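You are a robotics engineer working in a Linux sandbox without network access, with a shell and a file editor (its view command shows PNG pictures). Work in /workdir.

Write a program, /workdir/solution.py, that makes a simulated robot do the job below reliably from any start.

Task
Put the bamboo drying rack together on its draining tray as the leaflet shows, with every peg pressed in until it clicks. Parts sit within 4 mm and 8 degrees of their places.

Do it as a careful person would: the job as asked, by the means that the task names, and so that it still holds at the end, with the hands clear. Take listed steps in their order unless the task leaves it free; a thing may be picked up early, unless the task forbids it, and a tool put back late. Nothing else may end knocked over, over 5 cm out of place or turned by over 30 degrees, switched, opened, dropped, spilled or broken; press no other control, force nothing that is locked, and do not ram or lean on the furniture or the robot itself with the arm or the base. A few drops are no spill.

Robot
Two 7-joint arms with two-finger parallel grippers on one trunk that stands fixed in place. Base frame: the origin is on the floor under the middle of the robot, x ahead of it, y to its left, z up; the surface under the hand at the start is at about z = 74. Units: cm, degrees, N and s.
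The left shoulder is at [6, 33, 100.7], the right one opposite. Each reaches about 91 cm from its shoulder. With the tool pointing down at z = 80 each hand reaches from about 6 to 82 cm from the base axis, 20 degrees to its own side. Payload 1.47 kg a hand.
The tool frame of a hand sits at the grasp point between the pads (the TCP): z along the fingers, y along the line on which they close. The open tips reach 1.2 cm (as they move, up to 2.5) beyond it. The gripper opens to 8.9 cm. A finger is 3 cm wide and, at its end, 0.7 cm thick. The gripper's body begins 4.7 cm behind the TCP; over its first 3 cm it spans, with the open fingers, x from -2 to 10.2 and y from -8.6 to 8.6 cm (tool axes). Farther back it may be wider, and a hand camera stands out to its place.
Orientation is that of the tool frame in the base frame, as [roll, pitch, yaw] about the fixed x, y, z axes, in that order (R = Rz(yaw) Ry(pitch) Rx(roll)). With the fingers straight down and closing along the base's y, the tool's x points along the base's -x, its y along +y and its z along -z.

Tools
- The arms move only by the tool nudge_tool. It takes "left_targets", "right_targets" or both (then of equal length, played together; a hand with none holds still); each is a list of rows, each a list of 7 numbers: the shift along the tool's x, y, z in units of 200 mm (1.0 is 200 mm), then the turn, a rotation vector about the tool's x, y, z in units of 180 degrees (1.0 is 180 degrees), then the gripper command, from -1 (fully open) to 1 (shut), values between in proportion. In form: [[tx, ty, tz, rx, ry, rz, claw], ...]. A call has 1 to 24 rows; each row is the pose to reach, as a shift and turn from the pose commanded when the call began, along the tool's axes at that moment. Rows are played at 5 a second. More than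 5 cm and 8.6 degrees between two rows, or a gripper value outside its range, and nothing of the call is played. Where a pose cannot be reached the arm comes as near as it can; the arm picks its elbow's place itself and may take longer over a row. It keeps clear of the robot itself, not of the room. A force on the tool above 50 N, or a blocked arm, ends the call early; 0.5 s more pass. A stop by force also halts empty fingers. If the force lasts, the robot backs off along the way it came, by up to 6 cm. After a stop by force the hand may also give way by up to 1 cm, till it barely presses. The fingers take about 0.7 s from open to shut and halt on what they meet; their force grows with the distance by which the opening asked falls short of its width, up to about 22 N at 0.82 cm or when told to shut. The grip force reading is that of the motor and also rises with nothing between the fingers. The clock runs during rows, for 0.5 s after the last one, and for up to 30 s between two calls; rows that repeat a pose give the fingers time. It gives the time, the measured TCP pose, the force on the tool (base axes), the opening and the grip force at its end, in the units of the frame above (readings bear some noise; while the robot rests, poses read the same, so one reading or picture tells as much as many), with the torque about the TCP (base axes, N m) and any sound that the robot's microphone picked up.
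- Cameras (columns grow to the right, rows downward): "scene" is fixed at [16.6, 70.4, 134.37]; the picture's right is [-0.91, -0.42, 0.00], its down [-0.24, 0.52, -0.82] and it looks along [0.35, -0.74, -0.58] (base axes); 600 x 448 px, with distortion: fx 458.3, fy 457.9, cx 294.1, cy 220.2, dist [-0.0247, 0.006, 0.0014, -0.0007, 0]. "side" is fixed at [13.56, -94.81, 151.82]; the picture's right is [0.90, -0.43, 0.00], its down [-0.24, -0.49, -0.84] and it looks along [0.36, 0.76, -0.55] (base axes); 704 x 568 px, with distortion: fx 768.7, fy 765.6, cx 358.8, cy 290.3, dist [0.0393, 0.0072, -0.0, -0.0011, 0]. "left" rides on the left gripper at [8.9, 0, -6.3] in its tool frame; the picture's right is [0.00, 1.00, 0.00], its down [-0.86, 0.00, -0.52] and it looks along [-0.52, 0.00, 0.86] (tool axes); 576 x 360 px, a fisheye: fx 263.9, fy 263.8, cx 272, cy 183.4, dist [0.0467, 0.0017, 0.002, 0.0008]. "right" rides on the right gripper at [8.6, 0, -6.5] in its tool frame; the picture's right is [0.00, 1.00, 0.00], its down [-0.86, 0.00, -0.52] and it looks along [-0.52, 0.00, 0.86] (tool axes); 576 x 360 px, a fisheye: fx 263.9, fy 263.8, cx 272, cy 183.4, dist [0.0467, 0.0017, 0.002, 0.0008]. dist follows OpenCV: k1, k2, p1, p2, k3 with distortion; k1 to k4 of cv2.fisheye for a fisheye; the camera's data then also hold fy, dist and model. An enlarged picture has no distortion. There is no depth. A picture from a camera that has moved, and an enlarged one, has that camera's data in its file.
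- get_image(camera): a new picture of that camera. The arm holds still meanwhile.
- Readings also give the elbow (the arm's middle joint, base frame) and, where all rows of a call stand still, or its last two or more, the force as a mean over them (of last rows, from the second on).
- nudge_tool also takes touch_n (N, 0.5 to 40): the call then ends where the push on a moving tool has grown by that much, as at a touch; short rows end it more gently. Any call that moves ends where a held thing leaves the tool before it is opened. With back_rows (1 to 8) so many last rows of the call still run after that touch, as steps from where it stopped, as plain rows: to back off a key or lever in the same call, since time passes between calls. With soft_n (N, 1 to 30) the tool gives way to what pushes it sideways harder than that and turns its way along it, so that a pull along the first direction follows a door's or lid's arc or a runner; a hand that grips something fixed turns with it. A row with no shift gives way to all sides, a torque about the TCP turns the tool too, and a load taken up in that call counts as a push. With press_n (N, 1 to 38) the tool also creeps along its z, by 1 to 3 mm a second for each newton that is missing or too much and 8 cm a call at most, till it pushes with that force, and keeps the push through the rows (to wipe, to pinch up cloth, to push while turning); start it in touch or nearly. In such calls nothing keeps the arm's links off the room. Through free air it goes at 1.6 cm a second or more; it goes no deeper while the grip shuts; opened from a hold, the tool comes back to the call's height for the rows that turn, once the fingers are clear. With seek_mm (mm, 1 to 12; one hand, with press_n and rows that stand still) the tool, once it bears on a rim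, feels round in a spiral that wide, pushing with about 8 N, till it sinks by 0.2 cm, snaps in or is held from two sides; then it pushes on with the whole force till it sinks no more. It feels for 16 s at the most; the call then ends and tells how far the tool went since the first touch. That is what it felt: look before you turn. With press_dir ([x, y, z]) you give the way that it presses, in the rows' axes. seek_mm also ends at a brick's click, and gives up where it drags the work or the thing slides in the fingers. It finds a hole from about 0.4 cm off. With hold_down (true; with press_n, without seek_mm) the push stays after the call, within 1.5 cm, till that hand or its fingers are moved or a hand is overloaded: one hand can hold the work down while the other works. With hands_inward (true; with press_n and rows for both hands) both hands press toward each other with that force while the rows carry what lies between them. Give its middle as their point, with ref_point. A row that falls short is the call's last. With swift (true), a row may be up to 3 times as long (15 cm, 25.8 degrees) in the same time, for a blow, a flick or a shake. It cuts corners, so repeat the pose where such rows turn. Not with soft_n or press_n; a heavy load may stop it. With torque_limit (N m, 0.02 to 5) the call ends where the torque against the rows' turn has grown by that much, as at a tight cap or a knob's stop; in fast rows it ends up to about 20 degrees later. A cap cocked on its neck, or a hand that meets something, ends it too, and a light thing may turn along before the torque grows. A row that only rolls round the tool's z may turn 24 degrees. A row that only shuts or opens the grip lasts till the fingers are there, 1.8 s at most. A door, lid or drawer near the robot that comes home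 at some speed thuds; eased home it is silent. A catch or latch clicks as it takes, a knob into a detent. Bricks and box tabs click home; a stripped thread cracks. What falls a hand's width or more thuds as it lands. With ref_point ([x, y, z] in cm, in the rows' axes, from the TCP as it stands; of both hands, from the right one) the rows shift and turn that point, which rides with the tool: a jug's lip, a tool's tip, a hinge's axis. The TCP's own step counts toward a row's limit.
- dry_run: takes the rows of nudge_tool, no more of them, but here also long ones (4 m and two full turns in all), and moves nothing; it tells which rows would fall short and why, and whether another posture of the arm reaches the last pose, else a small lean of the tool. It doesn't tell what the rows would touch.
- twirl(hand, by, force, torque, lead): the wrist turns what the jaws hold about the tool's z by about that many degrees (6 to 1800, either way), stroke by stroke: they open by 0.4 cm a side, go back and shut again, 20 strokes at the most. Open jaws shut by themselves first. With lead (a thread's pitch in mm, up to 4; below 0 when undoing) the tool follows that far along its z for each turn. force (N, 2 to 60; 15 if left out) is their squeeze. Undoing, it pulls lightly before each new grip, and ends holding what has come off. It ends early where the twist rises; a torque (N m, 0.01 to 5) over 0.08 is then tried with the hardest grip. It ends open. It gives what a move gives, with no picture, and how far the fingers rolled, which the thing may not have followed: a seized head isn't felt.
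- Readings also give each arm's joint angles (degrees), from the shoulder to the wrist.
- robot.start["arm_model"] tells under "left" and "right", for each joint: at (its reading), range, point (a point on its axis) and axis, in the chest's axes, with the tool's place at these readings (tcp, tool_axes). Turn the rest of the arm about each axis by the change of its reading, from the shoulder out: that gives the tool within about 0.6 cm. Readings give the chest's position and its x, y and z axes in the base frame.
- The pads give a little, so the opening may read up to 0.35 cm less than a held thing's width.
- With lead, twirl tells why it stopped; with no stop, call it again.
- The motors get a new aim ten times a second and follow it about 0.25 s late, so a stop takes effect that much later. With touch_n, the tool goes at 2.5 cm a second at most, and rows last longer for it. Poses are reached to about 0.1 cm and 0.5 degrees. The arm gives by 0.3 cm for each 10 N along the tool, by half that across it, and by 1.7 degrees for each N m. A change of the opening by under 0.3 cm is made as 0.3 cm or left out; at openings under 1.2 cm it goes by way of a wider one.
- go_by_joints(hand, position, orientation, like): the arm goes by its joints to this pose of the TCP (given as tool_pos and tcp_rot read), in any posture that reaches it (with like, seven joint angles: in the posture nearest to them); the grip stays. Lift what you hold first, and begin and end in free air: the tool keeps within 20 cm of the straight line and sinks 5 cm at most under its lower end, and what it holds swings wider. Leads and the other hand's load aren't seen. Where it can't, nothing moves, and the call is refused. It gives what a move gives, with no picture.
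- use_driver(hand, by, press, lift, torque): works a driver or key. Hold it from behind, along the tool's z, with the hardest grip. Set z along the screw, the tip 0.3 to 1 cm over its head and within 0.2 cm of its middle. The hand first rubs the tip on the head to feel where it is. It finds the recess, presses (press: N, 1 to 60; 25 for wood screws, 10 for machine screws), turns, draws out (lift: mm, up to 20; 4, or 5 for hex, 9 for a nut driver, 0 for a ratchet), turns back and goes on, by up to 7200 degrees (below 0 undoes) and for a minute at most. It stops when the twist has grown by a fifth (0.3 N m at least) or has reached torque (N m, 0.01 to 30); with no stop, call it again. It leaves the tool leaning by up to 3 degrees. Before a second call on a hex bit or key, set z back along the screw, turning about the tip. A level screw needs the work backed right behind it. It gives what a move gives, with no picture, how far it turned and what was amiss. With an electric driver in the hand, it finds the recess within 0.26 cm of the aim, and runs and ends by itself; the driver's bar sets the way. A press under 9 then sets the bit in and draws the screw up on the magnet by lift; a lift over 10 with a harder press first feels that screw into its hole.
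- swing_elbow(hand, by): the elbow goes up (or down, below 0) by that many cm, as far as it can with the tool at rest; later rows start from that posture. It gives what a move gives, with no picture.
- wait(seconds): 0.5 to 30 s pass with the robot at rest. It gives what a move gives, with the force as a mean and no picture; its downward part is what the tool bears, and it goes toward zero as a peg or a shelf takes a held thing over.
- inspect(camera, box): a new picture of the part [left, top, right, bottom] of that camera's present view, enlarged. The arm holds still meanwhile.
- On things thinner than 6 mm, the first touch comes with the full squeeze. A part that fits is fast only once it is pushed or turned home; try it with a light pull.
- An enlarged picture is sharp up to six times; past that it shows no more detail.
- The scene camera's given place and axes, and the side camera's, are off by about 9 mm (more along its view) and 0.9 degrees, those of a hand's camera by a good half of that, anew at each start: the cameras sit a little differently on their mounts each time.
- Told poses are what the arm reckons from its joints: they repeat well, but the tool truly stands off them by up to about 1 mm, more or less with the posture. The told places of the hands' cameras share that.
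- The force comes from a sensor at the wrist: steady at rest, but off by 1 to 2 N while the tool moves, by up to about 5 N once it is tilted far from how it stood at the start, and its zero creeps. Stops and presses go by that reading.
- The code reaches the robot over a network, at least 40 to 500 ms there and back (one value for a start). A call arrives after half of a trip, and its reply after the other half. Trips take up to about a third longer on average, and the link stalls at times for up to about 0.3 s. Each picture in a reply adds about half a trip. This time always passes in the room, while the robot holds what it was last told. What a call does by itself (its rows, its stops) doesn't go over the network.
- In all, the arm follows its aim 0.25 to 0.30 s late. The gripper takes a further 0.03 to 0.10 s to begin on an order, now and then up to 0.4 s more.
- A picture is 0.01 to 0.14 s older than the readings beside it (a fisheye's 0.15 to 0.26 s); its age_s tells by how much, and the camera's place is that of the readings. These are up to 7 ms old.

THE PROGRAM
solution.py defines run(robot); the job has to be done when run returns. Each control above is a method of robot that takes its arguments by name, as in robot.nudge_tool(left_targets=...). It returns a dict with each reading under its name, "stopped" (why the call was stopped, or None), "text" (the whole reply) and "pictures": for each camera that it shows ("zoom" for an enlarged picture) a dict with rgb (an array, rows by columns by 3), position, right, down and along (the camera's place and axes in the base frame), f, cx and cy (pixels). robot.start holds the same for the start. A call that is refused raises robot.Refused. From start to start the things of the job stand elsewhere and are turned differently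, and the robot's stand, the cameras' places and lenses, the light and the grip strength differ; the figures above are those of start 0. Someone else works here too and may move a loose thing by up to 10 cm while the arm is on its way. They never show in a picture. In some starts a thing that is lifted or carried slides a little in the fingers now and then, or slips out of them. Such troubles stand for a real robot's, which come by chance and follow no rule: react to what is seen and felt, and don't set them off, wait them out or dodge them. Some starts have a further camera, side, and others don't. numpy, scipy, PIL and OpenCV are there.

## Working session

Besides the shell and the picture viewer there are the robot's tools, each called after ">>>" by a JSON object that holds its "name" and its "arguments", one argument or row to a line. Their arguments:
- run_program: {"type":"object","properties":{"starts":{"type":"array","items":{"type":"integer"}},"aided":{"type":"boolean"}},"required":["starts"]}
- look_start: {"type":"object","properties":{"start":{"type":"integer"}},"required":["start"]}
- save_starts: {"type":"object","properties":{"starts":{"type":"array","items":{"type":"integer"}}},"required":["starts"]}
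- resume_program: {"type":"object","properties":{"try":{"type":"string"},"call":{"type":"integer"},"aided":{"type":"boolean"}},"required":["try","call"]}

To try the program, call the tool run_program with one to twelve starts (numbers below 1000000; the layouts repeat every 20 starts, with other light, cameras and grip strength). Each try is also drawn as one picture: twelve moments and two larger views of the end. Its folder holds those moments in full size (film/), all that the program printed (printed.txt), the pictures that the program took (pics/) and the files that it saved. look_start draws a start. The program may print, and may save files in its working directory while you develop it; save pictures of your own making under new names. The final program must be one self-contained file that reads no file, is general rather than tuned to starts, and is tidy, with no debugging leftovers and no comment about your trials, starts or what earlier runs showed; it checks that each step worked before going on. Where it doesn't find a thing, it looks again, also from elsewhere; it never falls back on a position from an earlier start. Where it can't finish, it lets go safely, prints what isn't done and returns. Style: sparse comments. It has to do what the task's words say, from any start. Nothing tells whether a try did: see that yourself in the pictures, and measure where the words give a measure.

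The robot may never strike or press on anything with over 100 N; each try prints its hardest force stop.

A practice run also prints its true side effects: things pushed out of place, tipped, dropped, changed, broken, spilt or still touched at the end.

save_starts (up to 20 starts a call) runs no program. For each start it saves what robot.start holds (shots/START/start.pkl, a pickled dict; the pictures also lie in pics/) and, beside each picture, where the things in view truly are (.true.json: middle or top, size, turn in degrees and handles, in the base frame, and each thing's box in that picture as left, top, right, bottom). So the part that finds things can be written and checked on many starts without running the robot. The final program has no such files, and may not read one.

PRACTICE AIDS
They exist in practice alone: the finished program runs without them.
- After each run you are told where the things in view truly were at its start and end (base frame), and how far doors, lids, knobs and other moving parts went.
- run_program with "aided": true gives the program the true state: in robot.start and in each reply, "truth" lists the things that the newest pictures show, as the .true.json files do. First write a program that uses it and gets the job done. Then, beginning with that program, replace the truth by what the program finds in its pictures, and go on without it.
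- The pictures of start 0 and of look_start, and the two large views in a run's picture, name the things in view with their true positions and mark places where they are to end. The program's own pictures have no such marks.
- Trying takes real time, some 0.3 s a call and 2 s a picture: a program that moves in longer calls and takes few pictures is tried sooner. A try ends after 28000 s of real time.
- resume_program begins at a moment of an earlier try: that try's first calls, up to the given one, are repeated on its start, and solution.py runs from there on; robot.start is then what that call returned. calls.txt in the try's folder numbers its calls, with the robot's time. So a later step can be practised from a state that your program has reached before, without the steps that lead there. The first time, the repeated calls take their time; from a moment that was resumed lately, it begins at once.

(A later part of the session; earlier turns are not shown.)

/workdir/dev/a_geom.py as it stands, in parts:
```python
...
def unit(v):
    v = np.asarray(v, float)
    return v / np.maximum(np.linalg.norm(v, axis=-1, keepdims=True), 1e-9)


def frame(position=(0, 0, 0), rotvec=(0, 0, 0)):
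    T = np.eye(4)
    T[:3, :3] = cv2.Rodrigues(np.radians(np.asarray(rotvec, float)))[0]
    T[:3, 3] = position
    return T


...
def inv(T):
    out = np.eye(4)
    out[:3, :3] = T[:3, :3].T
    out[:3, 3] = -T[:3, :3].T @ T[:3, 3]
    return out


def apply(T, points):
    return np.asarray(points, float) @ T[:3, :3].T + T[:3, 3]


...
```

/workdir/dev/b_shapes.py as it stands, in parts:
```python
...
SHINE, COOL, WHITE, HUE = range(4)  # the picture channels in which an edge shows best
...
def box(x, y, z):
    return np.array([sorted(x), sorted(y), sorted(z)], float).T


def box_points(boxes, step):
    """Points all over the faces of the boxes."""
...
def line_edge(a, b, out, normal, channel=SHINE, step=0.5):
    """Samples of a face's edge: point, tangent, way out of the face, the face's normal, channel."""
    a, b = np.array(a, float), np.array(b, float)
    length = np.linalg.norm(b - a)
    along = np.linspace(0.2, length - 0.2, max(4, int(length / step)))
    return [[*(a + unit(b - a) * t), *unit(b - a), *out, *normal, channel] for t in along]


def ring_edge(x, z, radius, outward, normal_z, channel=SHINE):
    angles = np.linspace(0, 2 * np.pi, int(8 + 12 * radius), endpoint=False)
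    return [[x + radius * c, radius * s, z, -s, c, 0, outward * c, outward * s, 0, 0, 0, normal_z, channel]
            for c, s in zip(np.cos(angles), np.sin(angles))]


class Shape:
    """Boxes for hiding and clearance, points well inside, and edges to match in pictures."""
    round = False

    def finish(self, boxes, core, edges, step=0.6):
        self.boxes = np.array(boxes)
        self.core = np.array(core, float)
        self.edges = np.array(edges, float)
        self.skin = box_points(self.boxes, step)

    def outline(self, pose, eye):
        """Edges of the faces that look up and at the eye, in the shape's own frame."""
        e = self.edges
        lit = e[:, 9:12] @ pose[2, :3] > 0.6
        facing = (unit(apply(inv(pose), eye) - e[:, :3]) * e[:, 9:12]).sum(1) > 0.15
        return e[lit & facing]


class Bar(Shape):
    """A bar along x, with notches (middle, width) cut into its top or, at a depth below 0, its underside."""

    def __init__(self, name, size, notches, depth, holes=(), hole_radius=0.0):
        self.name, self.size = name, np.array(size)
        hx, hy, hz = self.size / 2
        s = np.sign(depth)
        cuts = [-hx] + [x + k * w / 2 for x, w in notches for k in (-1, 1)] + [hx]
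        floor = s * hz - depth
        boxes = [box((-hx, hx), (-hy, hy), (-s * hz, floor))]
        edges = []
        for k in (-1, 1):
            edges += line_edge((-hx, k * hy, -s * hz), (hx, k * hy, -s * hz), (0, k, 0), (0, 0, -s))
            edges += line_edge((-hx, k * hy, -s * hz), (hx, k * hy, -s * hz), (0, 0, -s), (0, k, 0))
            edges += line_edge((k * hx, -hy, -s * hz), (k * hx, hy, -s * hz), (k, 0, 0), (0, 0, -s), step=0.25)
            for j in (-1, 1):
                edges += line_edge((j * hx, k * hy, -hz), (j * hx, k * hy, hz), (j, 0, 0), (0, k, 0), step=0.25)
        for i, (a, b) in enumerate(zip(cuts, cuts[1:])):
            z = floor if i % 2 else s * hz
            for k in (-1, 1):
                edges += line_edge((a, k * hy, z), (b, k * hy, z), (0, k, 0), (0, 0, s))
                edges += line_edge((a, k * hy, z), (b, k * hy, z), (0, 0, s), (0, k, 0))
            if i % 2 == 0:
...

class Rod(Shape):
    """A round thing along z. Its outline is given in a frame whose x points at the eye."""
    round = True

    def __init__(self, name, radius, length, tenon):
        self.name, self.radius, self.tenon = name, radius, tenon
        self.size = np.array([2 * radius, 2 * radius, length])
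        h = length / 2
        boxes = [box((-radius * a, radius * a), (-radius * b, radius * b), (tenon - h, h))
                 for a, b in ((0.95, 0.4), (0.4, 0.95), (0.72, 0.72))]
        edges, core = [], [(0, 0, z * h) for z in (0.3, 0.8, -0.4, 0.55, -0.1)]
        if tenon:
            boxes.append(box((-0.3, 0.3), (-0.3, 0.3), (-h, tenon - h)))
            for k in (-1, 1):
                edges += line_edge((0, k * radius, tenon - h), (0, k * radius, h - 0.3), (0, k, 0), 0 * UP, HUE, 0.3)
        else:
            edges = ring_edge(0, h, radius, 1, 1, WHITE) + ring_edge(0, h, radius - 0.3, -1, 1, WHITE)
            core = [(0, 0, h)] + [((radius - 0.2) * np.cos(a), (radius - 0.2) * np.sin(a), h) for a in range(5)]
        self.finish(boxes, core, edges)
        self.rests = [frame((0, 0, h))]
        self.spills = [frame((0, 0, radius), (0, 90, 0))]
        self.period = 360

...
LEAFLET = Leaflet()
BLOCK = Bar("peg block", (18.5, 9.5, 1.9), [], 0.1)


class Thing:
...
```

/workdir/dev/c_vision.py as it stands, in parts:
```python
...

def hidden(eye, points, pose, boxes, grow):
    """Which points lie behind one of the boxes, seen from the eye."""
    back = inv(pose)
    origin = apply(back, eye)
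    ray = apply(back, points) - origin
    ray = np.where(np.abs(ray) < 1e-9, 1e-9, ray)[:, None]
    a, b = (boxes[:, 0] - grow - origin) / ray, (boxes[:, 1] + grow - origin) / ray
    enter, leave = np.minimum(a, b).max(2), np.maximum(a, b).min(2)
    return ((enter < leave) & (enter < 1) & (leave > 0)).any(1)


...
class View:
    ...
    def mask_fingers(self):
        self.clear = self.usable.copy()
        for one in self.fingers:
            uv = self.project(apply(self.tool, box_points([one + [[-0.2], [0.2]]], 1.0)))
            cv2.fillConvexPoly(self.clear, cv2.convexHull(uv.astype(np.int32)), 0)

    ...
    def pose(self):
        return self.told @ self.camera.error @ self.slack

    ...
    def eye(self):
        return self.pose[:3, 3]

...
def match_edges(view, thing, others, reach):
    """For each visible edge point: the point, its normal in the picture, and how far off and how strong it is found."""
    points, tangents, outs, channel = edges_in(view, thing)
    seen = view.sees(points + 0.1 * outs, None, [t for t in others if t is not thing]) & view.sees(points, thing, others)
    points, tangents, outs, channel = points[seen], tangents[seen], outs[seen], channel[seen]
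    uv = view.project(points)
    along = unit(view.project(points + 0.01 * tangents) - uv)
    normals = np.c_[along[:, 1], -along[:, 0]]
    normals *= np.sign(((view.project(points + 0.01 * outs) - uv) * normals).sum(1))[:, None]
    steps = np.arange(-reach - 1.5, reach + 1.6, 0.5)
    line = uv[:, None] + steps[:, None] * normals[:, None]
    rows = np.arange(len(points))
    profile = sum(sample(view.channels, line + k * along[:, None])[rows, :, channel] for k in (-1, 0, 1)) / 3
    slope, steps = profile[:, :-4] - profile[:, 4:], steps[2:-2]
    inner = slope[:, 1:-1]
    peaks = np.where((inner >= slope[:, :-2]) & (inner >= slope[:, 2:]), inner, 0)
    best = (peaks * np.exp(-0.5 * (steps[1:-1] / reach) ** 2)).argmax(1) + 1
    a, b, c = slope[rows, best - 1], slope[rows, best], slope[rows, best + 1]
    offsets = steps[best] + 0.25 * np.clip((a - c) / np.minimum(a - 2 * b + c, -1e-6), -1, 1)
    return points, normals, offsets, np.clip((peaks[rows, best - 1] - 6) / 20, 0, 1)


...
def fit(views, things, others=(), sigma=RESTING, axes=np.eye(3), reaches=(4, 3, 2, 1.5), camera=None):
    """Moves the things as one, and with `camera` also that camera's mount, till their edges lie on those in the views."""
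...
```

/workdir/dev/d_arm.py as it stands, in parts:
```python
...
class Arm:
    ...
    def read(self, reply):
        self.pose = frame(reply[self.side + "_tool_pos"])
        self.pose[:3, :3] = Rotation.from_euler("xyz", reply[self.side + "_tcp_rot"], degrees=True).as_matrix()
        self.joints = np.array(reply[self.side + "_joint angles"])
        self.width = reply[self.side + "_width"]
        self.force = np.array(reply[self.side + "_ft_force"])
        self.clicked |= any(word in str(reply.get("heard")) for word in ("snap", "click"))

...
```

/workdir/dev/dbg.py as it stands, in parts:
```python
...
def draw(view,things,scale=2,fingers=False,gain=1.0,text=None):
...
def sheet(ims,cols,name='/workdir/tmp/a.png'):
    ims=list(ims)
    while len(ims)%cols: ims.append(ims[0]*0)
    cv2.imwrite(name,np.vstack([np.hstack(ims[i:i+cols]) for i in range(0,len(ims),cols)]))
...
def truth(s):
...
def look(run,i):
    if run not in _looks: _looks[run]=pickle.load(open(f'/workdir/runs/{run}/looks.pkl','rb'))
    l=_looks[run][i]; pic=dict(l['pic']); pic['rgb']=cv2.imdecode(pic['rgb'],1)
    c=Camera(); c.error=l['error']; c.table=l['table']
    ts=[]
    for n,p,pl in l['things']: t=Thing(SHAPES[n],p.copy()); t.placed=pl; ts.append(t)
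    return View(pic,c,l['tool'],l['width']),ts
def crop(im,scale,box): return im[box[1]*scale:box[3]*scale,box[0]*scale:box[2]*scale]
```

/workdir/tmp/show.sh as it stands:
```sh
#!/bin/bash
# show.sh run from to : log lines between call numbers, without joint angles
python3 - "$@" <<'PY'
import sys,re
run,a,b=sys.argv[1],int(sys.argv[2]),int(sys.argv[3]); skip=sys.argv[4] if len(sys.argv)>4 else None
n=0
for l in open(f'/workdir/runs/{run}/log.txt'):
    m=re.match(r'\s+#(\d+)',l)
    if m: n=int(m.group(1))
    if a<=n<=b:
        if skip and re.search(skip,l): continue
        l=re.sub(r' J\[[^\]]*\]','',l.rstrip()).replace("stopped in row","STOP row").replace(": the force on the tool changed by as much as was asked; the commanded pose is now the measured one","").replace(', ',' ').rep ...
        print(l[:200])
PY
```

View /workdir/tmp/a.png

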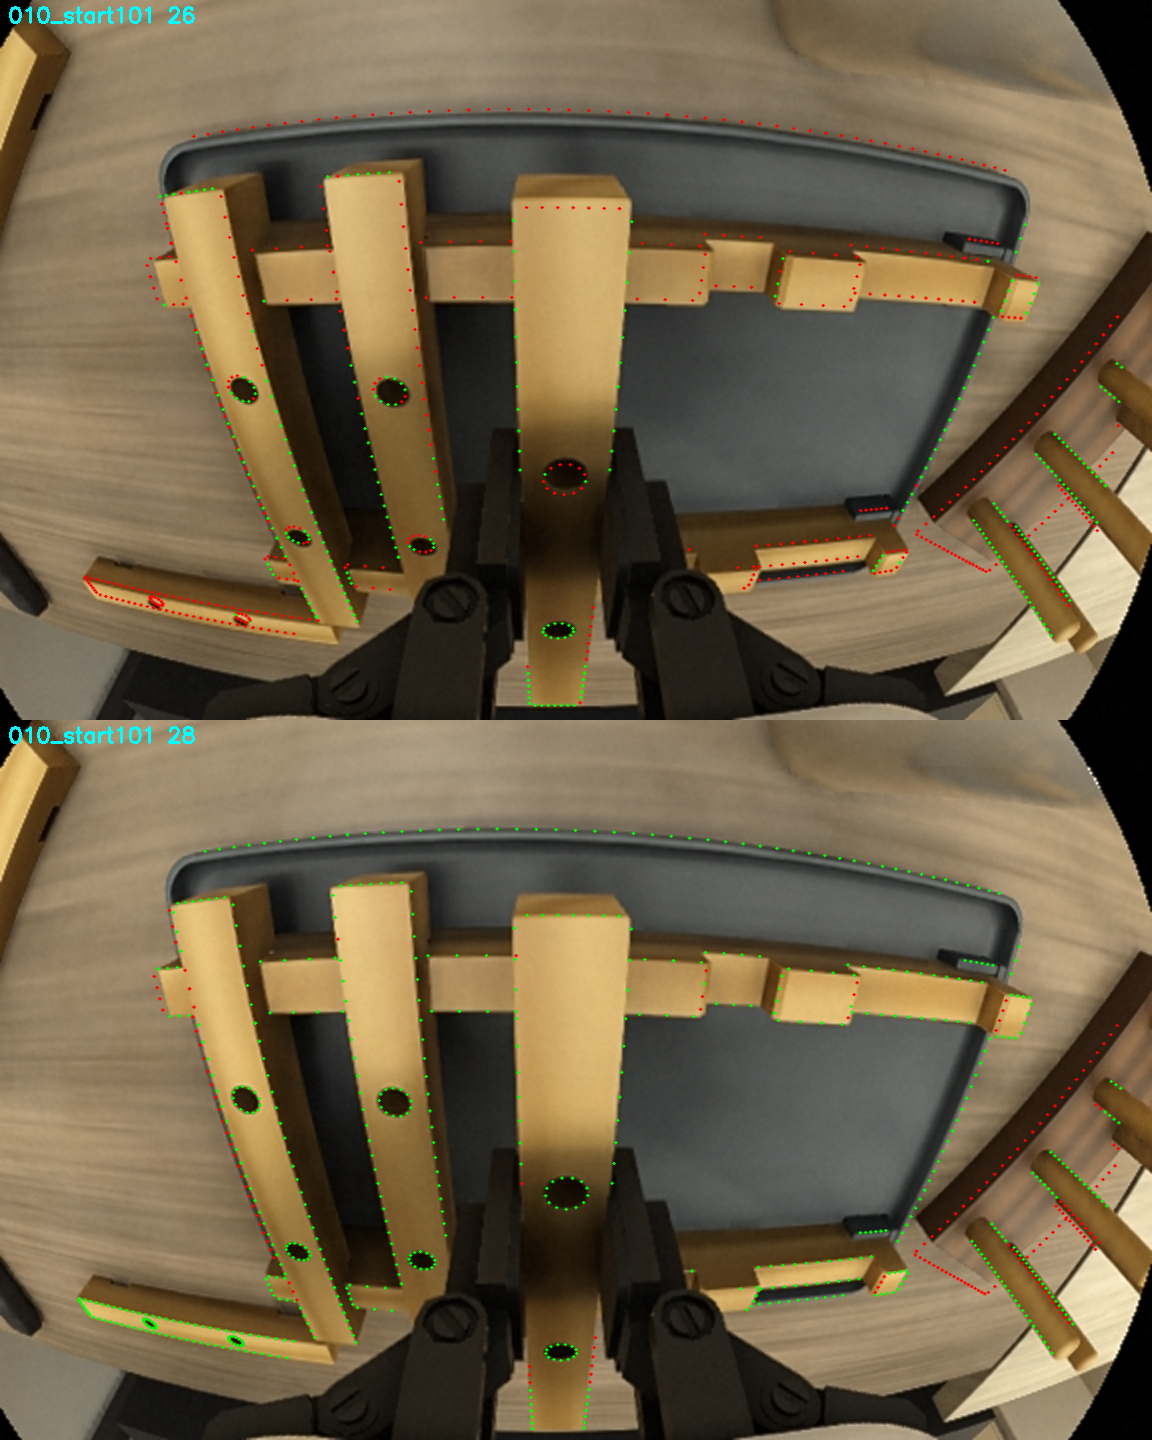

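```bash
cd /workdir; cat > tmp/v2.py <<'EOF'
exec(open('/workdir/dev/dbg.py').read())
run,s=sys.argv[1],int(sys.argv[2]); ims=[]
tr=truth(s)
for i in sys.argv[3:]:
    v,ts=look(run,int(i)); ims.append(draw(v,[],1,text=f'{run} {i}'))
sheet(ims,2)
EOF
python tmp/v2.py 010_start102 102 0 1 2 3 4 5 6 7; tmp/show.sh 010_start102 20 48 "observe (peg|cup|shelf|tray|slat)|found (peg|slat)" | cut -c1-130 | head -40
```

```text
  #20 look 7
   found cup [64.89 -19.21 79.0 0.0 -0.0 0.0] 1.0
   found shelf [69.38 32.24 74.84 -0.01 0.01 37.26] 1.0
   found rail [45.2 3.81 75.6 -0.0 0.0 -89.38] 0.91
SURVEY tray [60.04 6.11] -90; leaflet [78.56 2.37] -104; peg block [47.12 -19.02] -167; peg [52.96 -15.3] 1; peg [48.67 -16.38] 0;
== far rail
  #21 t72 l 17r  p[58.84 6.6 93.85] F[-0.1 0.1 0.4] w8.88 g0
  #22 look 8
   ob rail at [44.97 3.77 75.6] d[-0.24 -0.04 0.0 0.0 0.0 0.06] s0.94/142
  #23 t76 l 15r  p[59.91 4.85 93.85] F[0.3 0.1 -0.1] w8.88 g0
  #24 look 9
   ob rail at [44.96 3.59 75.6] d[-0.0 -0.18 -0.0 -0.0 0.0 -0.09] s0.88/123
  #25 t86 l 15r  p[60.43 6.05 93.91] F[0.0 0.0 0.4] w8.88 g0
  #26 t89 l 14r  p[60.86 7.01 93.9] F[0.1 -0.2 0.0] w8.88 g0
  #27 look 10
   ob rail at [45.15 3.75 75.6] d[0.18 0.15 -0.0 -0.0 0.0 0.12] s0.85/72
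  #28 t101 l 22r  p[58.96 5.36 93.94] F[-0.3 0.5 0.2] w8.88 g0
  #29 look 11
   ob rail at [44.94 3.78 75.6] d[-0.2 0.03 -0.0 -0.0 0.0 0.09] s0.92/146
  #30 t112 l 15r  p[59.78 7.36 93.93] F[0.5 -0.1 0.3] w8.88 g0
  #31 look 12
   ob rail at [45.14 3.81 75.6] d[0.2 0.03 -0.0 -0.0 0.0 -0.15] s0.87/131
   LOST rail
 plan left rail [45.1 3.8 75.6] c0.0 x0.0 (23.6 -52 ln0)(6.8 -65 ln0) o2.9/2.9
  #32 t123 l 8r  p[45.14 3.83 85.13] F[0.0 0.2 0.4] w8.88 g0
  #33 look 13
   ob rail at [45.07 3.91 75.6] d[-0.08 0.1 0.0 0.0 -0.0 -0.0] s0.92/124
  #34 t125 l 5r  p[45.1 3.92 80.64] F[0.1 0.0 0.3] w2.96 g0
  #35 t127 l 8r {'touch_n': 6} p[45.04 3.88 77.19] F[-0.1 0.2 0.3] w2.96 g0
  #36 t128 l 2r  p[45.03 3.88 77.2] F[0.0 0.2 0.5] w1.4 g28
  #37 t131 l 10r  p[65.95 6.21 85.65] F[0.2 0.6 -0.8] w1.4 g28
  #38 look 14
   held rail at [65.86 6.23 84.04] d[-0.0 0.09 0.01 0.04 0.41 -0.19] s0.73/63
   held rail at [65.86 6.25 84.02] d[-0.01 0.09 0.03 0.04 0.37 -0.17] s0.74/63 loose
  #39 t133 l 5r  p[66.03 5.95 79.0] F[0.0 0.3 -0.6] w1.4 g28
  #40 t136 l 13r {'touch_n': 6} p[66.1 6.02 77.6] F[0.0 1.7 0.4] w1.4 g28 STOP row 13 (left hand): the force on the tool changed b
   short 0.06 [0.05 0.1 0.06]
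  #41 t138 l 2r  p[66.11 6.02 77.6] F[0.1 0.4 0.4] w2.92 g0
  #42 t139 l 2r  p[66.14 6.01 81.62] F[-0.2 0.5 0.0] w2.92 g0
  #43 t140 l 4r  p[66.13 5.98 85.61] F[-0.2 0.2 0.2] w8.88 g0
```

View /workdir/tmp/a.png

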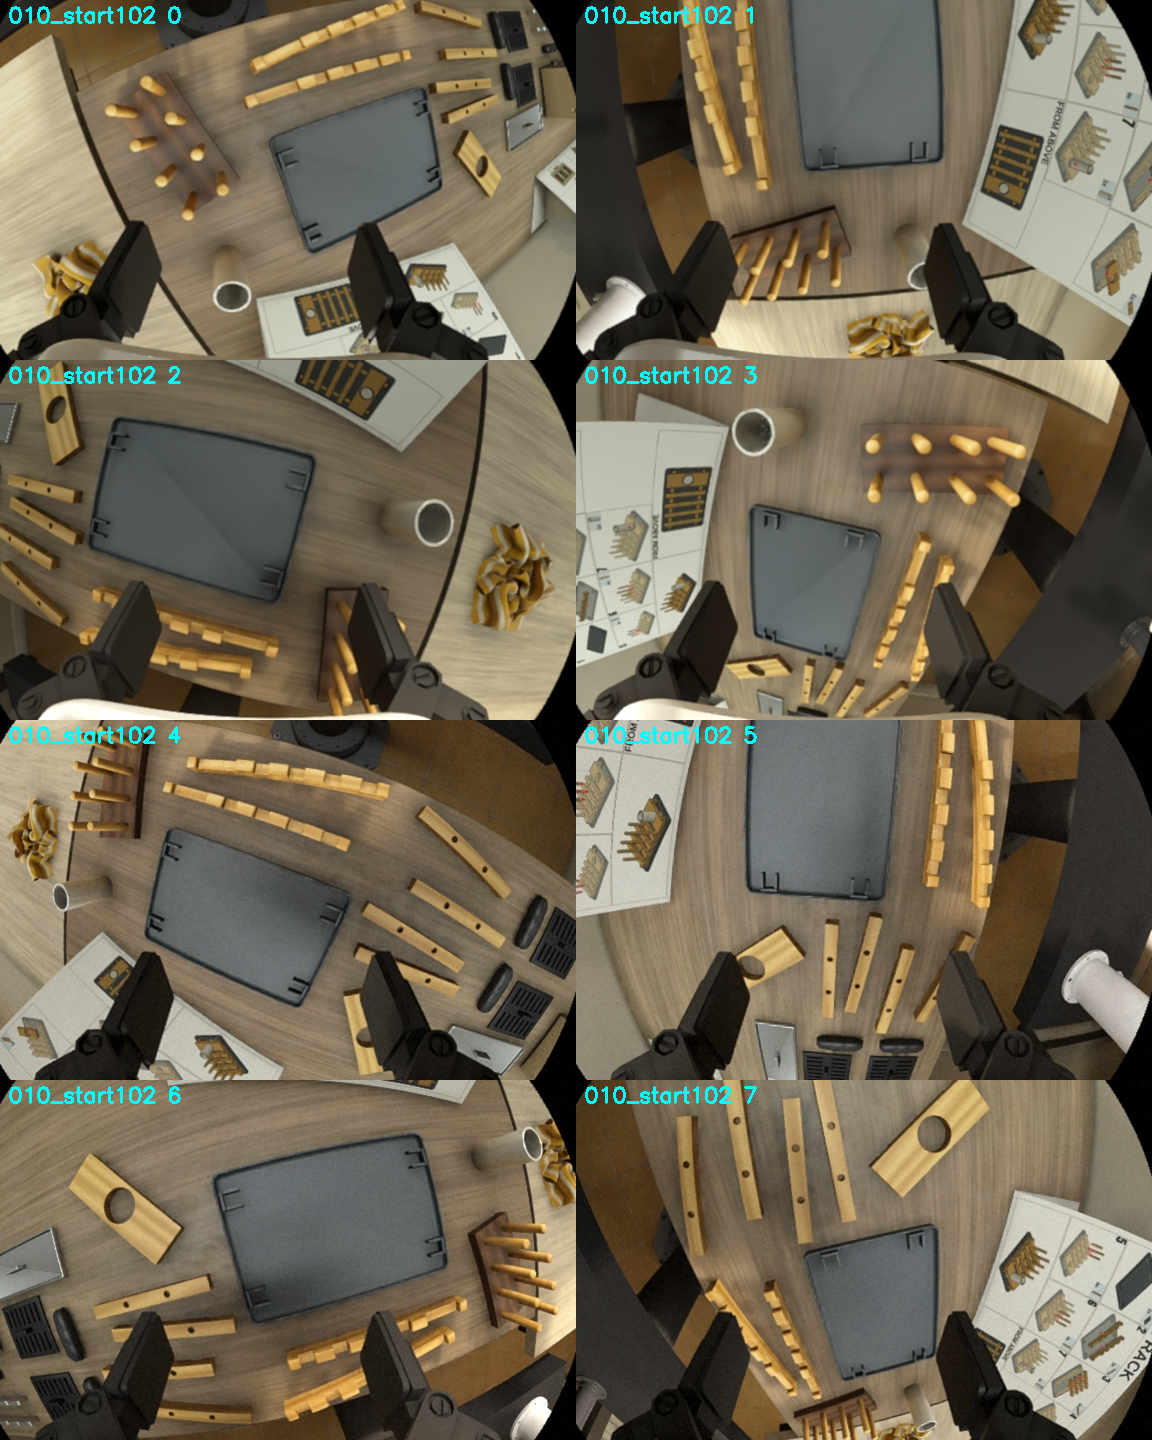

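```bash
cd /workdir; cat > tmp/v3.py <<'EOF'
exec(open('/workdir/dev/dbg.py').read())
ims=[]
for run,ii in (('010_start104',(0,1,2,3,9,11)),('010_start115',(0,2,3,1))):
  for i in ii:
    v,ts=look(run,int(i)); ims.append(draw(v,[],1,text=f'{run} {i}'))
sheet(ims,2)
EOF
python tmp/v3.py; python -c "
import json,glob
f=sorted(glob.glob('/workdir/shots/0/pics/*.true.json'))[0]; d=json.load(open(f)); print(d.keys()); print(d['things'][0]); print([t['name'] for t in d['things']])"
```

```text
dict_keys(['time_s', 'things'])
{'name': 'notched rail', 'centre': [38.6, -1.6, 75.6], 'size': [26.0, 1.4, 3.2], 'yaw': -85.0, 'tilt': 0, 'foot_top_z': [74.0, 77.2], 'box': [67, 52, 226, 97]}
['notched rail', 'notched rail', 'drilled slat', 'drilled slat', 'drilled slat', 'drilled slat', 'cup shelf', 'chopstick cup', 'bamboo peg', 'bamboo peg', 'bamboo peg', 'bamboo peg', 'bamboo peg', 'bamboo peg', 'bamboo peg', 'bamboo peg']
```

View /workdir/tmp/a.png

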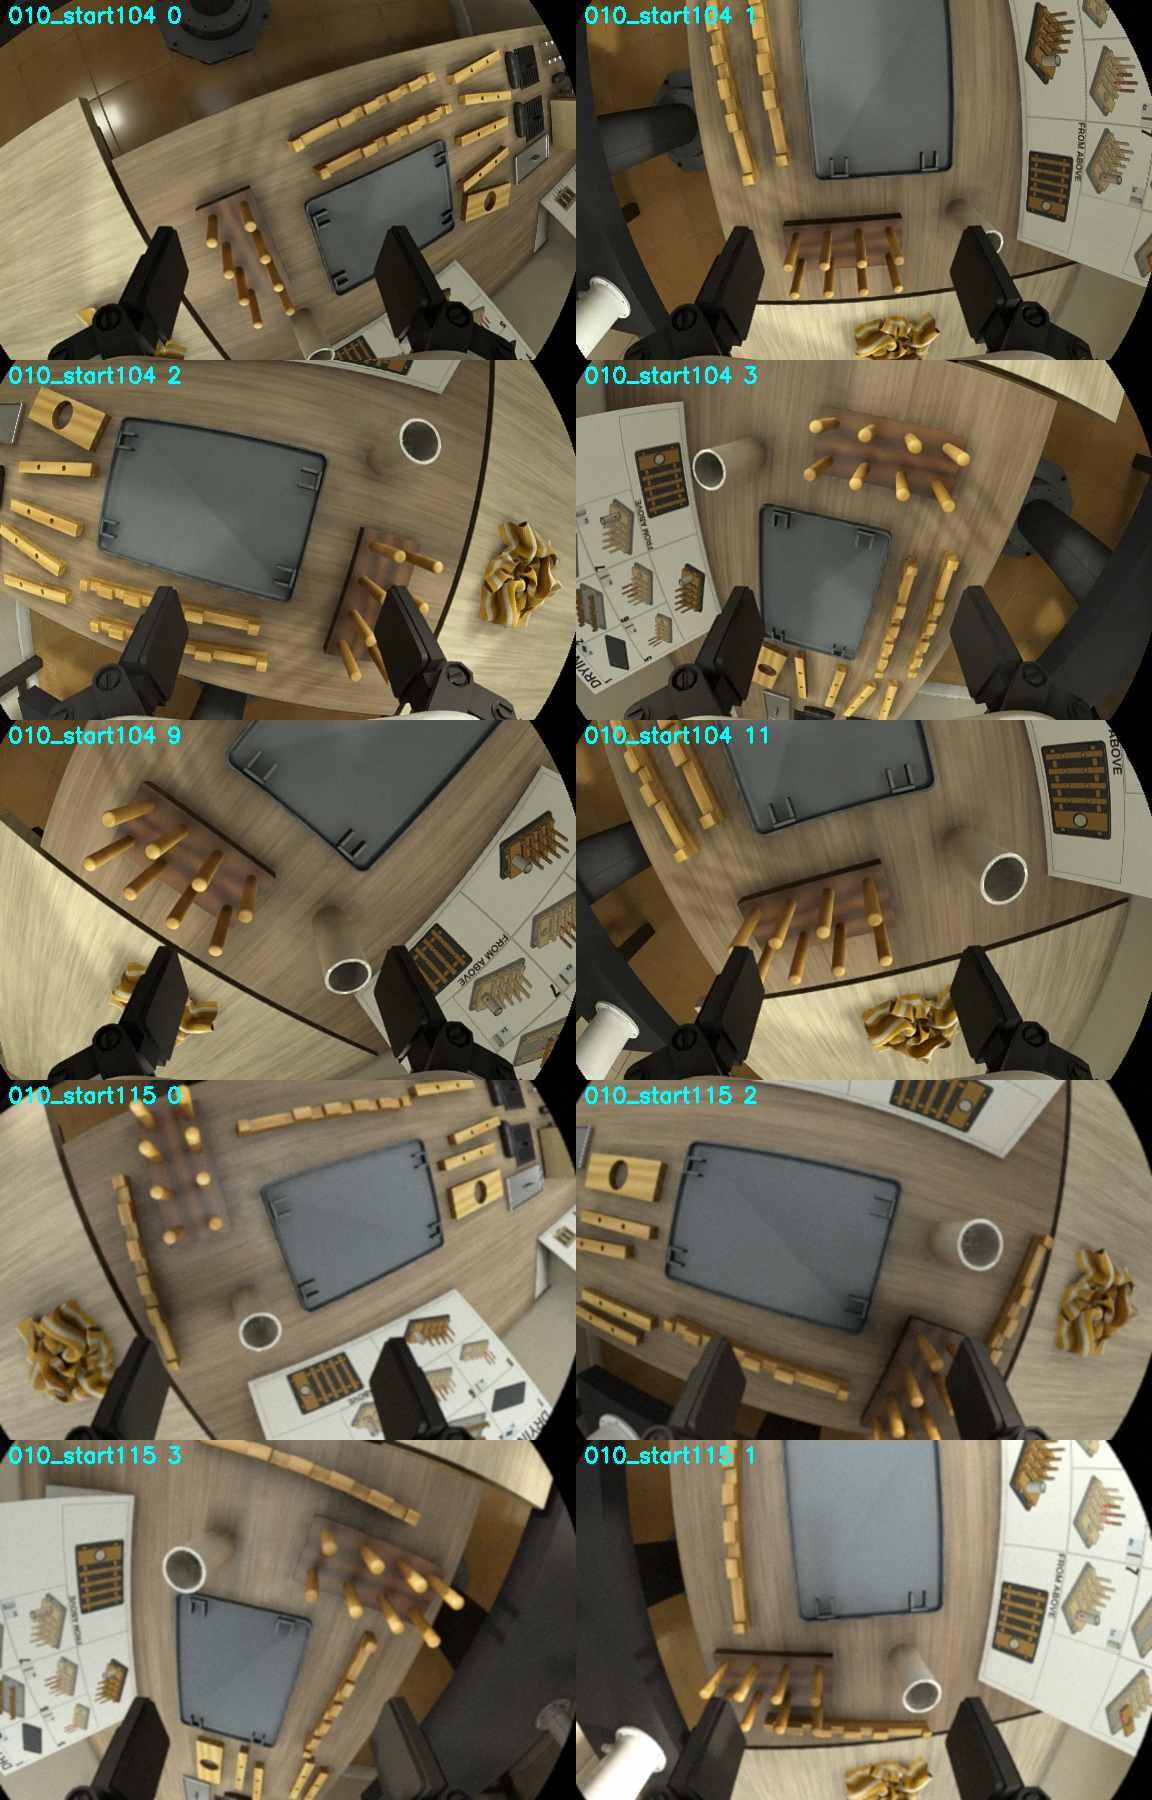

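```bash
cd /workdir; grep -B3 "held peg" runs/010_start101/log.txt | grep look; cat > tmp/v4.py <<'EOF'
exec(open('/workdir/dev/dbg.py').read())
ims=[]
for run,ii in (('010_start109',(45,48,51,57)),('010_start101',(41,44,47,50))):
  for i in ii:
    v,ts=look(run,int(i)); ims.append(crop(draw(v,[],3,gain=1.3),3,(210,130,350,360)))
sheet(ims,4)
EOF
python tmp/v4.py
```

```text
(no output)
```

View /workdir/tmp/a.png

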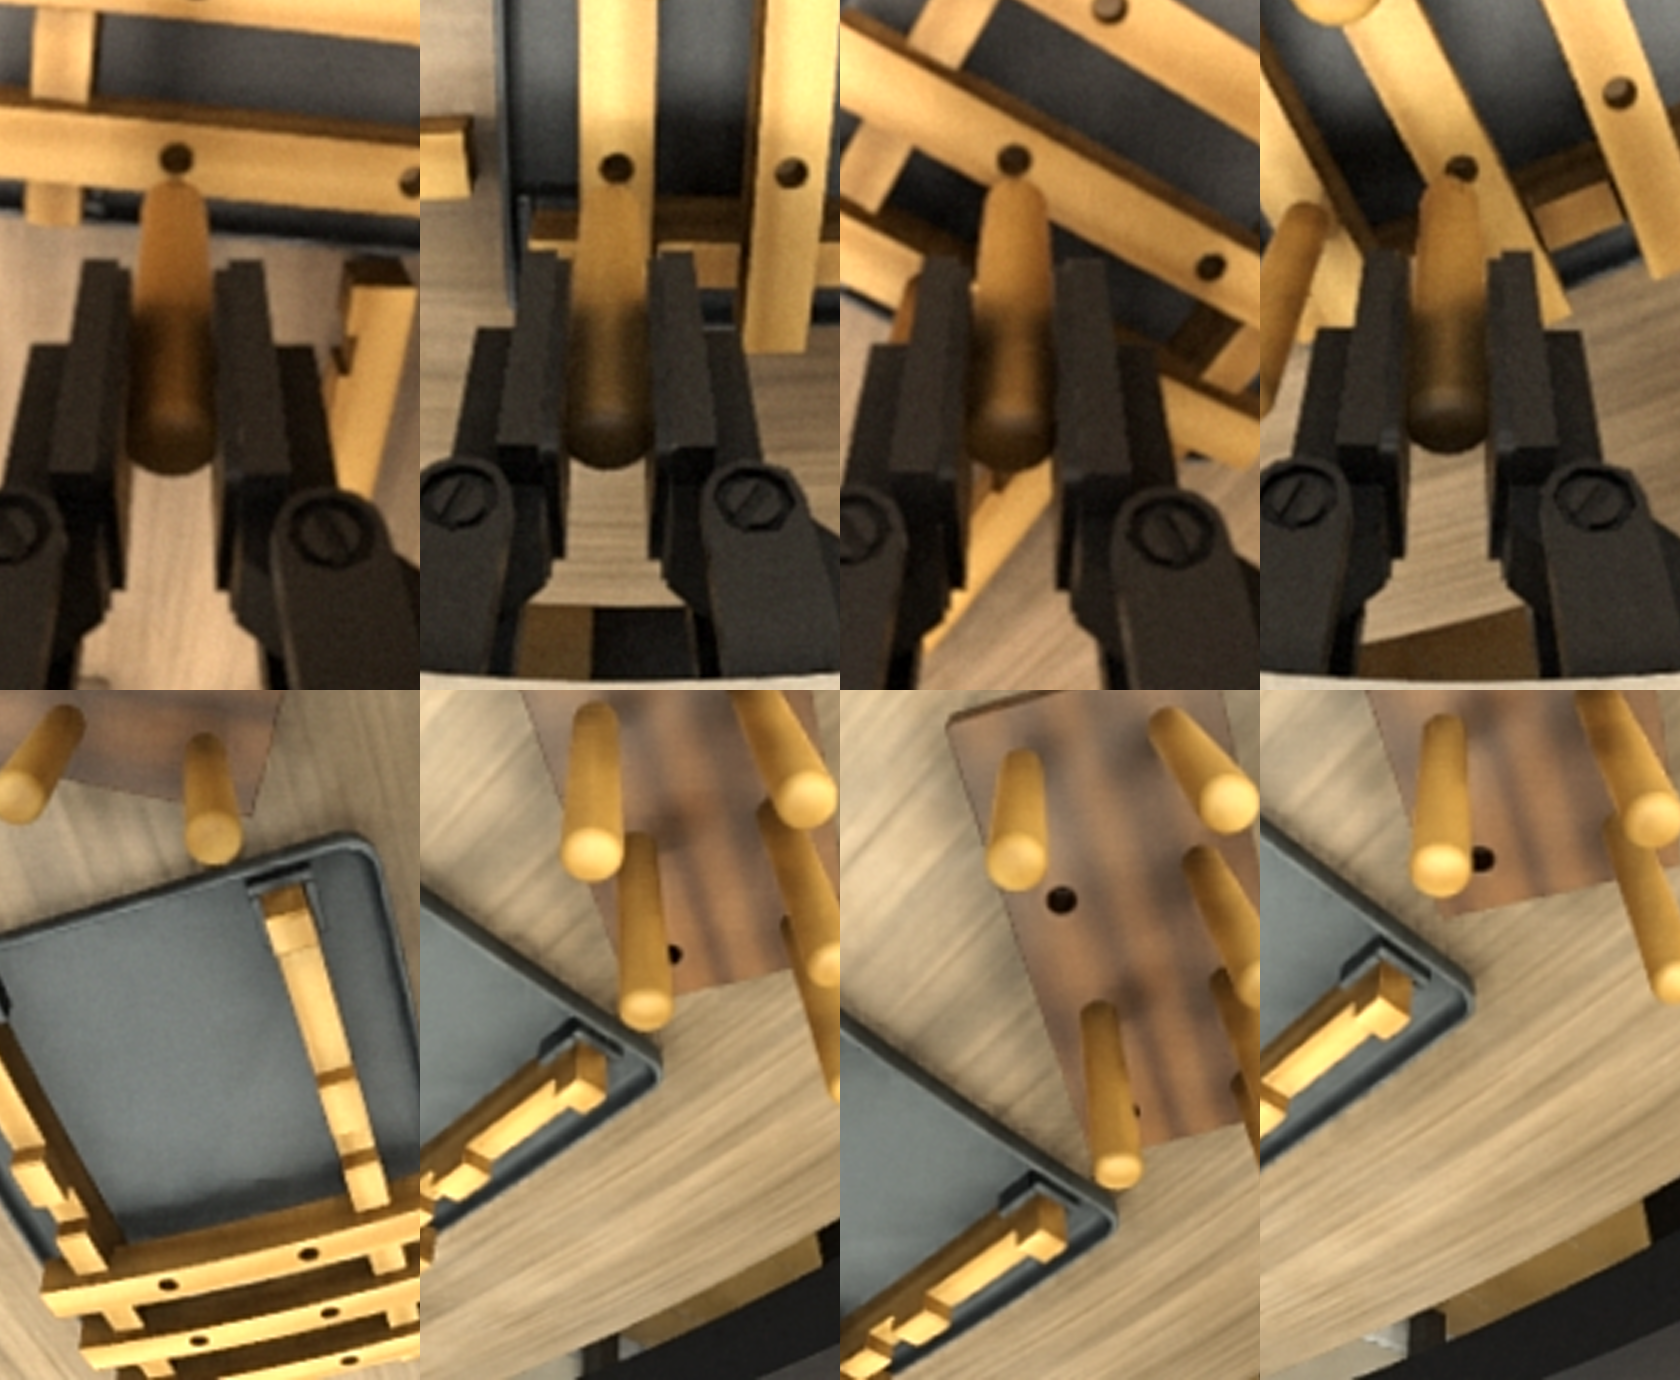

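```bash
cd /workdir; cp -r dev tmp/dev_v2; python - <<'EOF'
import re
s=open('dev/b_shapes.py').read()
a=s.index('class Shape:'); b=s.index('class Rod(Shape):')
new='''class Shape:
    """Boxes for hiding and clearance, points well inside, and edges to match in pictures."""
    round = bamboo = False

    def finish(self, boxes, core, edges, step=0.6):
        self.boxes = np.array(boxes)
        self.core = np.array(core, float)
        self.edges = np.array(edges, float)
        self.skin = box_points(self.boxes, step)


class Bar(Shape):
    """A bar along x, with notches (middle, width) cut into its top or, at a depth below 0, its underside."""
    bamboo = True

    def __init__(self, name, size, notches, depth, holes=(), hole_radius=0.0):
        self.name, self.size = name, np.array(size)
        hx, hy, hz = self.size / 2
        s = np.sign(depth)
        cuts = [-hx] + [x + k * w / 2 for x, w in notches for k in (-1, 1)] + [hx]
        floor = s * hz - depth
        boxes = [box((-hx, hx), (-hy, hy), (-s * hz, floor))]
        corners = []  # two ends of an edge and the normals of the two faces that meet there
        for k in (-1, 1):
            corners += [((-hx, k * hy, -s * hz), (hx, k * hy, -s * hz), (0, k, 0), (0, 0, -s)),
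                        ((k * hx, -hy, -s * hz), (k * hx, hy, -s * hz), (k, 0, 0), (0, 0, -s))]
        for i, (a, b) in enumerate(zip(cuts, cuts[1:])):
            z = floor if i % 2 else s * hz
            corners += [((a, k * hy, z), (b, k * hy, z), (0, k, 0), (0, 0, s)) for k in (-1, 1)]
            if i % 2:
                continue
            boxes.append(box((a, b), (-hy, hy), (floor, z)))
            for x, k in ((a, -1), (b, 1)):
                low, chamfer = (floor, 0.05 * (depth > 0)) if abs(x) < hx else (-z, 0)
                corners.append(((x - k * chamfer, -hy, z), (x - k * chamfer, hy, z), (k, 0, 0), (0, 0, s)))
                if abs(z - low) > 0.5:
                    corners += [((x, j * hy, low), (x, j * hy, z), (k, 0, 0), (0, j, 0)) for j in (-1, 1)]
        edges = []
        for a, b, one, other in corners:
            step = 0.5 if a[0] != b[0] else 0.25
            edges += line_edge(a, b, one, other, step=step) + line_edge(a, b, other, one, step=step)
        self.outer = np.arange(len(edges))
        for x, k in itertools.product(holes, (-1, 1)):
            edges += ring_edge(x, k * hz, hole_radius, -1, k)
        along = np.array([0, 0.9, -0.9, 0.5, -0.5, 0.7, -0.7, 0.2, -0.2]) * hx
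        across = [0] if hy < 2 else [hy - 1, 1 - hy]
        core = [(x, y, -depth / 2) for x in along for y in across if hy < 2 or abs(x) > 3]
        self.finish(boxes, core, edges)
        self.rests = [frame((0, 0, hz))]
        self.spills = [frame((0, 0, hy), (90, 0, 0)), frame((0, 0, hy), (-90, 0, 0)), frame((0, 0, hz), (180, 0, 0))]
        self.period = 360 if depth > 0 else 180

    def outline(self, pose, eye):
        """In the shape's own frame: the edges of the faces that look up, and the silhouette."""
        e = self.edges
        ray = unit(apply(inv(pose), eye) - e[:, :3])
        front, beyond = (ray * e[:, 9:12]).sum(1), (ray * e[:, 6:9]).sum(1)
        rim = e[self.outer][((front > 0) & (beyond <= 0))[self.outer]]
        rim[:, 6:9], rim[:, 12] = unit(rim[:, 6:9] + rim[:, 9:12]), HUE
        return np.vstack([e[(front > 0.15) & (e[:, 9:12] @ pose[2, :3] > 0.6)], rim])


'''
s=s[:a]+new+s[b:]
s=s.replace("        self.name, self.radius, self.tenon = name, radius, tenon\n","        self.name, self.radius, self.tenon, self.bamboo = name, radius, tenon, tenon > 0\n")
open('dev/b_shapes.py','w').write(s)
s=open('dev/c_vision.py').read()
s=s.replace('''def hidden(eye, points, pose, boxes, grow):
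    """Which points lie behind one of the boxes, seen from the eye."""''','''def hidden(eye, points, pose, boxes, grow, depth=1):
    """Which points lie behind one of the boxes, seen from the eye; with a greater depth, also before them."""''')
s=s.replace("(enter < 1) & (leave > 0)","(enter < depth) & (leave > 0)")
s=s.replace('''    points, tangents, outs, channel = points[seen], tangents[seen], outs[seen], channel[seen]
''','''    rim = seen & (channel == HUE)
    for other in {thing, *others}:
        if other.shape.bamboo and rim.any():  # bamboo has no outline before bamboo
            seen[rim] &= ~hidden(view.eye, points[rim] + 0.2 * outs[rim], other.pose, other.shape.boxes, 0, 9)
    points, tangents, outs, channel = points[seen], tangents[seen], outs[seen], channel[seen]
''')
s=s.replace("    return points, normals, offsets, np.clip((peaks[rows, best - 1] - 6) / 20, 0, 1)","    match_edges.channel = channel\n    return points, normals, offsets, np.clip((peaks[rows, best - 1] - 6) / 20, 0, 1)")
open('dev/c_vision.py','w').write(s)
s=open('dev/b_shapes.py').read()
s=s.replace('BLOCK = Bar("peg block", (18.5, 9.5, 1.9), [], 0.1)\n','BLOCK = Bar("peg block", (18.5, 9.5, 1.9), [], 0.1)\nBLOCK.bamboo = False\n')
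open('dev/b_shapes.py','w').write(s)
EOF
cat > tmp/t20.py <<'EOF'
exec(open('/workdir/dev/dbg.py').read())
for s in (100,101,102,104,109,115):
    run=f'010_start{s}'
    V=[look(run,i)[0] for i in range(8)]
    last=[look(run,i)[0] for i in range(8,9)]
    L=pickle.load(open(f'/workdir/runs/{run}/looks.pkl','rb'))
    for v,l in zip(V,L):
        v.camera.error=[x for x in L[8:]+L[3:4]+L[7:8] if x['side']==l['side']][0]['error']; v.mask_fingers()
    tr=truth(s)
    for t in tr:
        if t.shape.round: continue
        p0=t.pose.copy(); fit(V,[t],tr,reaches=(3,2,1.5))
        rows=[]
        for v in V:
            P,N,o,w=match_edges(v,t,tr,2); rows.append(np.c_[match_edges.channel,o,w])
        R=np.vstack(rows); out=''
        for c in (SHINE,HUE):
            r=R[R[:,0]==c]; ok=(np.abs(r[:,1])<1.2)*np.minimum(2*r[:,2],1)
            out+=f' ch{c} n{len(r)} s{ok.mean():.2f} off{np.median(r[ok>.5,1]):.2f}±{r[ok>.5,1].std():.2f} w{np.median(r[:,2]):.2f}'
        print(s,t.shape.name,(t.place-p0[:3,3]).round(2),out)
EOF
export OMP_NUM_THREADS=1; python tmp/t20.py
```

```text
100 rail [-0.05 -0.19  0.02]  ch0 n990 s0.90 off0.08±0.44 w1.00 ch3 n1072 s0.69 off-0.03±0.62 w1.00
100 rail [ 0.04 -0.11  0.02]  ch0 n1130 s0.94 off0.11±0.41 w1.00 ch3 n1174 s0.72 off0.00±0.69 w1.00
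100 slat [-0.11 -0.07  0.06]  ch0 n618 s0.98 off0.12±0.40 w1.00 ch3 n607 s0.64 off-0.15±0.65 w1.00
100 slat [-0.08 -0.14  0.07]  ch0 n703 s0.98 off0.14±0.41 w1.00 ch3 n652 s0.63 off-0.10±0.71 w1.00
100 slat [-0.06 -0.1   0.06]  ch0 n703 s0.99 off0.14±0.41 w1.00 ch3 n653 s0.60 off0.23±0.72 w1.00
100 slat [-0.11 -0.03  0.04]  ch0 n706 s0.98 off0.07±0.45 w1.00 ch3 n664 s0.72 off0.39±0.63 w1.00
100 shelf [-0.04 -0.01  0.08]  ch0 n949 s0.97 off0.07±0.38 w1.00 ch3 n798 s0.53 off0.04±0.67 w1.00
101 rail [-0.03  0.03  0.03]  ch0 n952 s0.92 off0.10±0.47 w1.00 ch3 n1022 s0.79 off-0.36±0.64 w1.00
101 rail [ 0.02 -0.01  0.03]  ch0 n1148 s0.94 off0.10±0.46 w1.00 ch3 n1149 s0.81 off-0.28±0.66 w1.00
101 slat [-0.08  0.04  0.03]  ch0 n641 s0.98 off0.17±0.47 w1.00 ch3 n591 s0.81 off0.15±0.67 w1.00
101 slat [-0.07  0.01  0.04]  ch0 n714 s0.99 off0.19±0.43 w1.00 ch3 n663 s0.69 off0.12±0.70 w1.00
101 slat [-0.03  0.06  0.04]  ch0 n643 s0.99 off0.14±0.45 w1.00 ch3 n593 s0.74 off0.31±0.65 w1.00
101 slat [-0.08  0.13  0.02]  ch0 n743 s1.00 off0.06±0.40 w1.00 ch3 n681 s0.88 off0.32±0.54 w1.00
101 shelf [0.03 0.11 0.04]  ch0 n873 s0.99 off0.16±0.36 w1.00 ch3 n758 s0.79 off0.10±0.76 w1.00
102 rail [-0.01 -0.34  0.  ]  ch0 n945 s0.72 off0.17±0.45 w1.00 ch3 n996 s0.56 off0.26±0.66 w1.00
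102 rail [-0.01 -0.19  0.02]  ch0 n1118 s0.90 off0.20±0.46 w1.00 ch3 n1164 s0.64 off-0.13±0.70 w1.00
102 slat [-0.26 -0.21  0.01]  ch0 n584 s0.93 off0.14±0.54 w1.00 ch3 n568 s0.84 off-0.32±0.59 w1.00
102 slat [-0.22 -0.21  0.01]  ch0 n644 s0.92 off0.13±0.55 w1.00 ch3 n585 s0.73 off-0.04±0.69 w1.00
102 slat [-0.21 -0.19  0.02]  ch0 n710 s0.95 off0.12±0.54 w1.00 ch3 n666 s0.73 off0.45±0.62 w0.95
102 slat [-0.23 -0.21  0.02]  ch0 n698 s0.95 off0.00±0.53 w1.00 ch3 n650 s0.77 off0.25±0.63 w1.00
102 shelf [-0.19 -0.04  0.07]  ch0 n866 s0.93 off0.01±0.52 w1.00 ch3 n726 s0.75 off-0.08±0.62 w1.00
104 rail [-0.1  -0.25  0.  ]  ch0 n1104 s0.92 off0.08±0.45 w1.00 ch3 n1129 s0.65 off-0.23±0.68 w1.00
104 rail [-0.13 -0.22  0.  ]  ch0 n1123 s0.89 off0.11±0.45 w1.00 ch3 n1148 s0.62 off-0.28±0.69 w1.00
104 slat [-0.06 -0.2  -0.02]  ch0 n646 s0.83 off0.12±0.56 w1.00 ch3 n614 s0.65 off-0.10±0.64 w1.00
104 slat [-0.06 -0.2  -0.  ]  ch0 n653 s0.77 off0.23±0.53 w1.00 ch3 n600 s0.59 off-0.02±0.63 w1.00
104 slat [-0.12 -0.18 -0.01]  ch0 n630 s0.80 off0.10±0.58 w1.00 ch3 n614 s0.52 off0.01±0.62 w1.00
104 slat [-0.04 -0.13  0.01]  ch0 n698 s0.83 off0.19±0.52 w1.00 ch3 n643 s0.62 off0.14±0.59 w1.00
104 shelf [-0.03 -0.19  0.05]  ch0 n858 s0.83 off0.13±0.44 w1.00 ch3 n717 s0.60 off-0.02±0.73 w1.00
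109 rail [-0.16 -0.01  0.  ]  ch0 n1009 s0.79 off0.04±0.48 w1.00 ch3 n1108 s0.68 off-0.24±0.67 w1.00
109 rail [-0.06  0.15 -0.03]  ch0 n1135 s0.88 off0.12±0.56 w1.00 ch3 n1149 s0.76 off-0.27±0.63 w1.00
109 slat [-0.23  0.22 -0.06]  ch0 n625 s0.80 off0.05±0.59 w1.00 ch3 n587 s0.73 off0.24±0.55 w1.00
109 slat [-0.03  0.26  0.02]  ch0 n673 s0.73 off0.13±0.52 w1.00 ch3 n621 s0.65 off0.23±0.67 w1.00
109 slat [-0.02  0.23  0.02]  ch0 n672 s0.80 off0.11±0.58 w1.00 ch3 n632 s0.67 off0.39±0.63 w0.89
109 slat [0.04 0.16 0.02]  ch0 n721 s0.79 off0.07±0.52 w1.00 ch3 n656 s0.69 off0.29±0.63 w0.97
109 shelf [0.01 0.24 0.07]  ch0 n989 s0.84 off0.27±0.43 w1.00 ch3 n835 s0.60 off-0.14±0.72 w1.00
115 rail [-0.22 -0.19  0.04]  ch0 n889 s0.82 off0.28±0.51 w1.00 ch3 n938 s0.66 off-0.11±0.69 w1.00
115 rail [-0.2  -0.05  0.  ]  ch0 n1122 s0.87 off0.16±0.54 w1.00 ch3 n1142 s0.75 off-0.00±0.64 w1.00
115 slat [-0.12  0.03 -0.01]  ch0 n489 s0.99 off0.14±0.29 w1.00 ch3 n488 s0.62 off-0.31±0.70 w1.00
115 slat [-0.09  0.    0.  ]  ch0 n674 s0.99 off0.22±0.30 w1.00 ch3 n607 s0.69 off-0.25±0.60 w1.00
115 slat [-0.03  0.03 -0.01]  ch0 n624 s0.97 off0.18±0.31 w1.00 ch3 n577 s0.61 off0.57±0.73 w1.00
115 slat [-0.09  0.02 -0.03]  ch0 n731 s0.99 off0.14±0.32 w1.00 ch3 n673 s0.80 off0.30±0.54 w0.95
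115 shelf [-0.03  0.02 -0.01]  ch0 n943 s0.95 off0.13±0.39 w1.00 ch3 n811 s0.70 off0.19±0.68 w0.86
```

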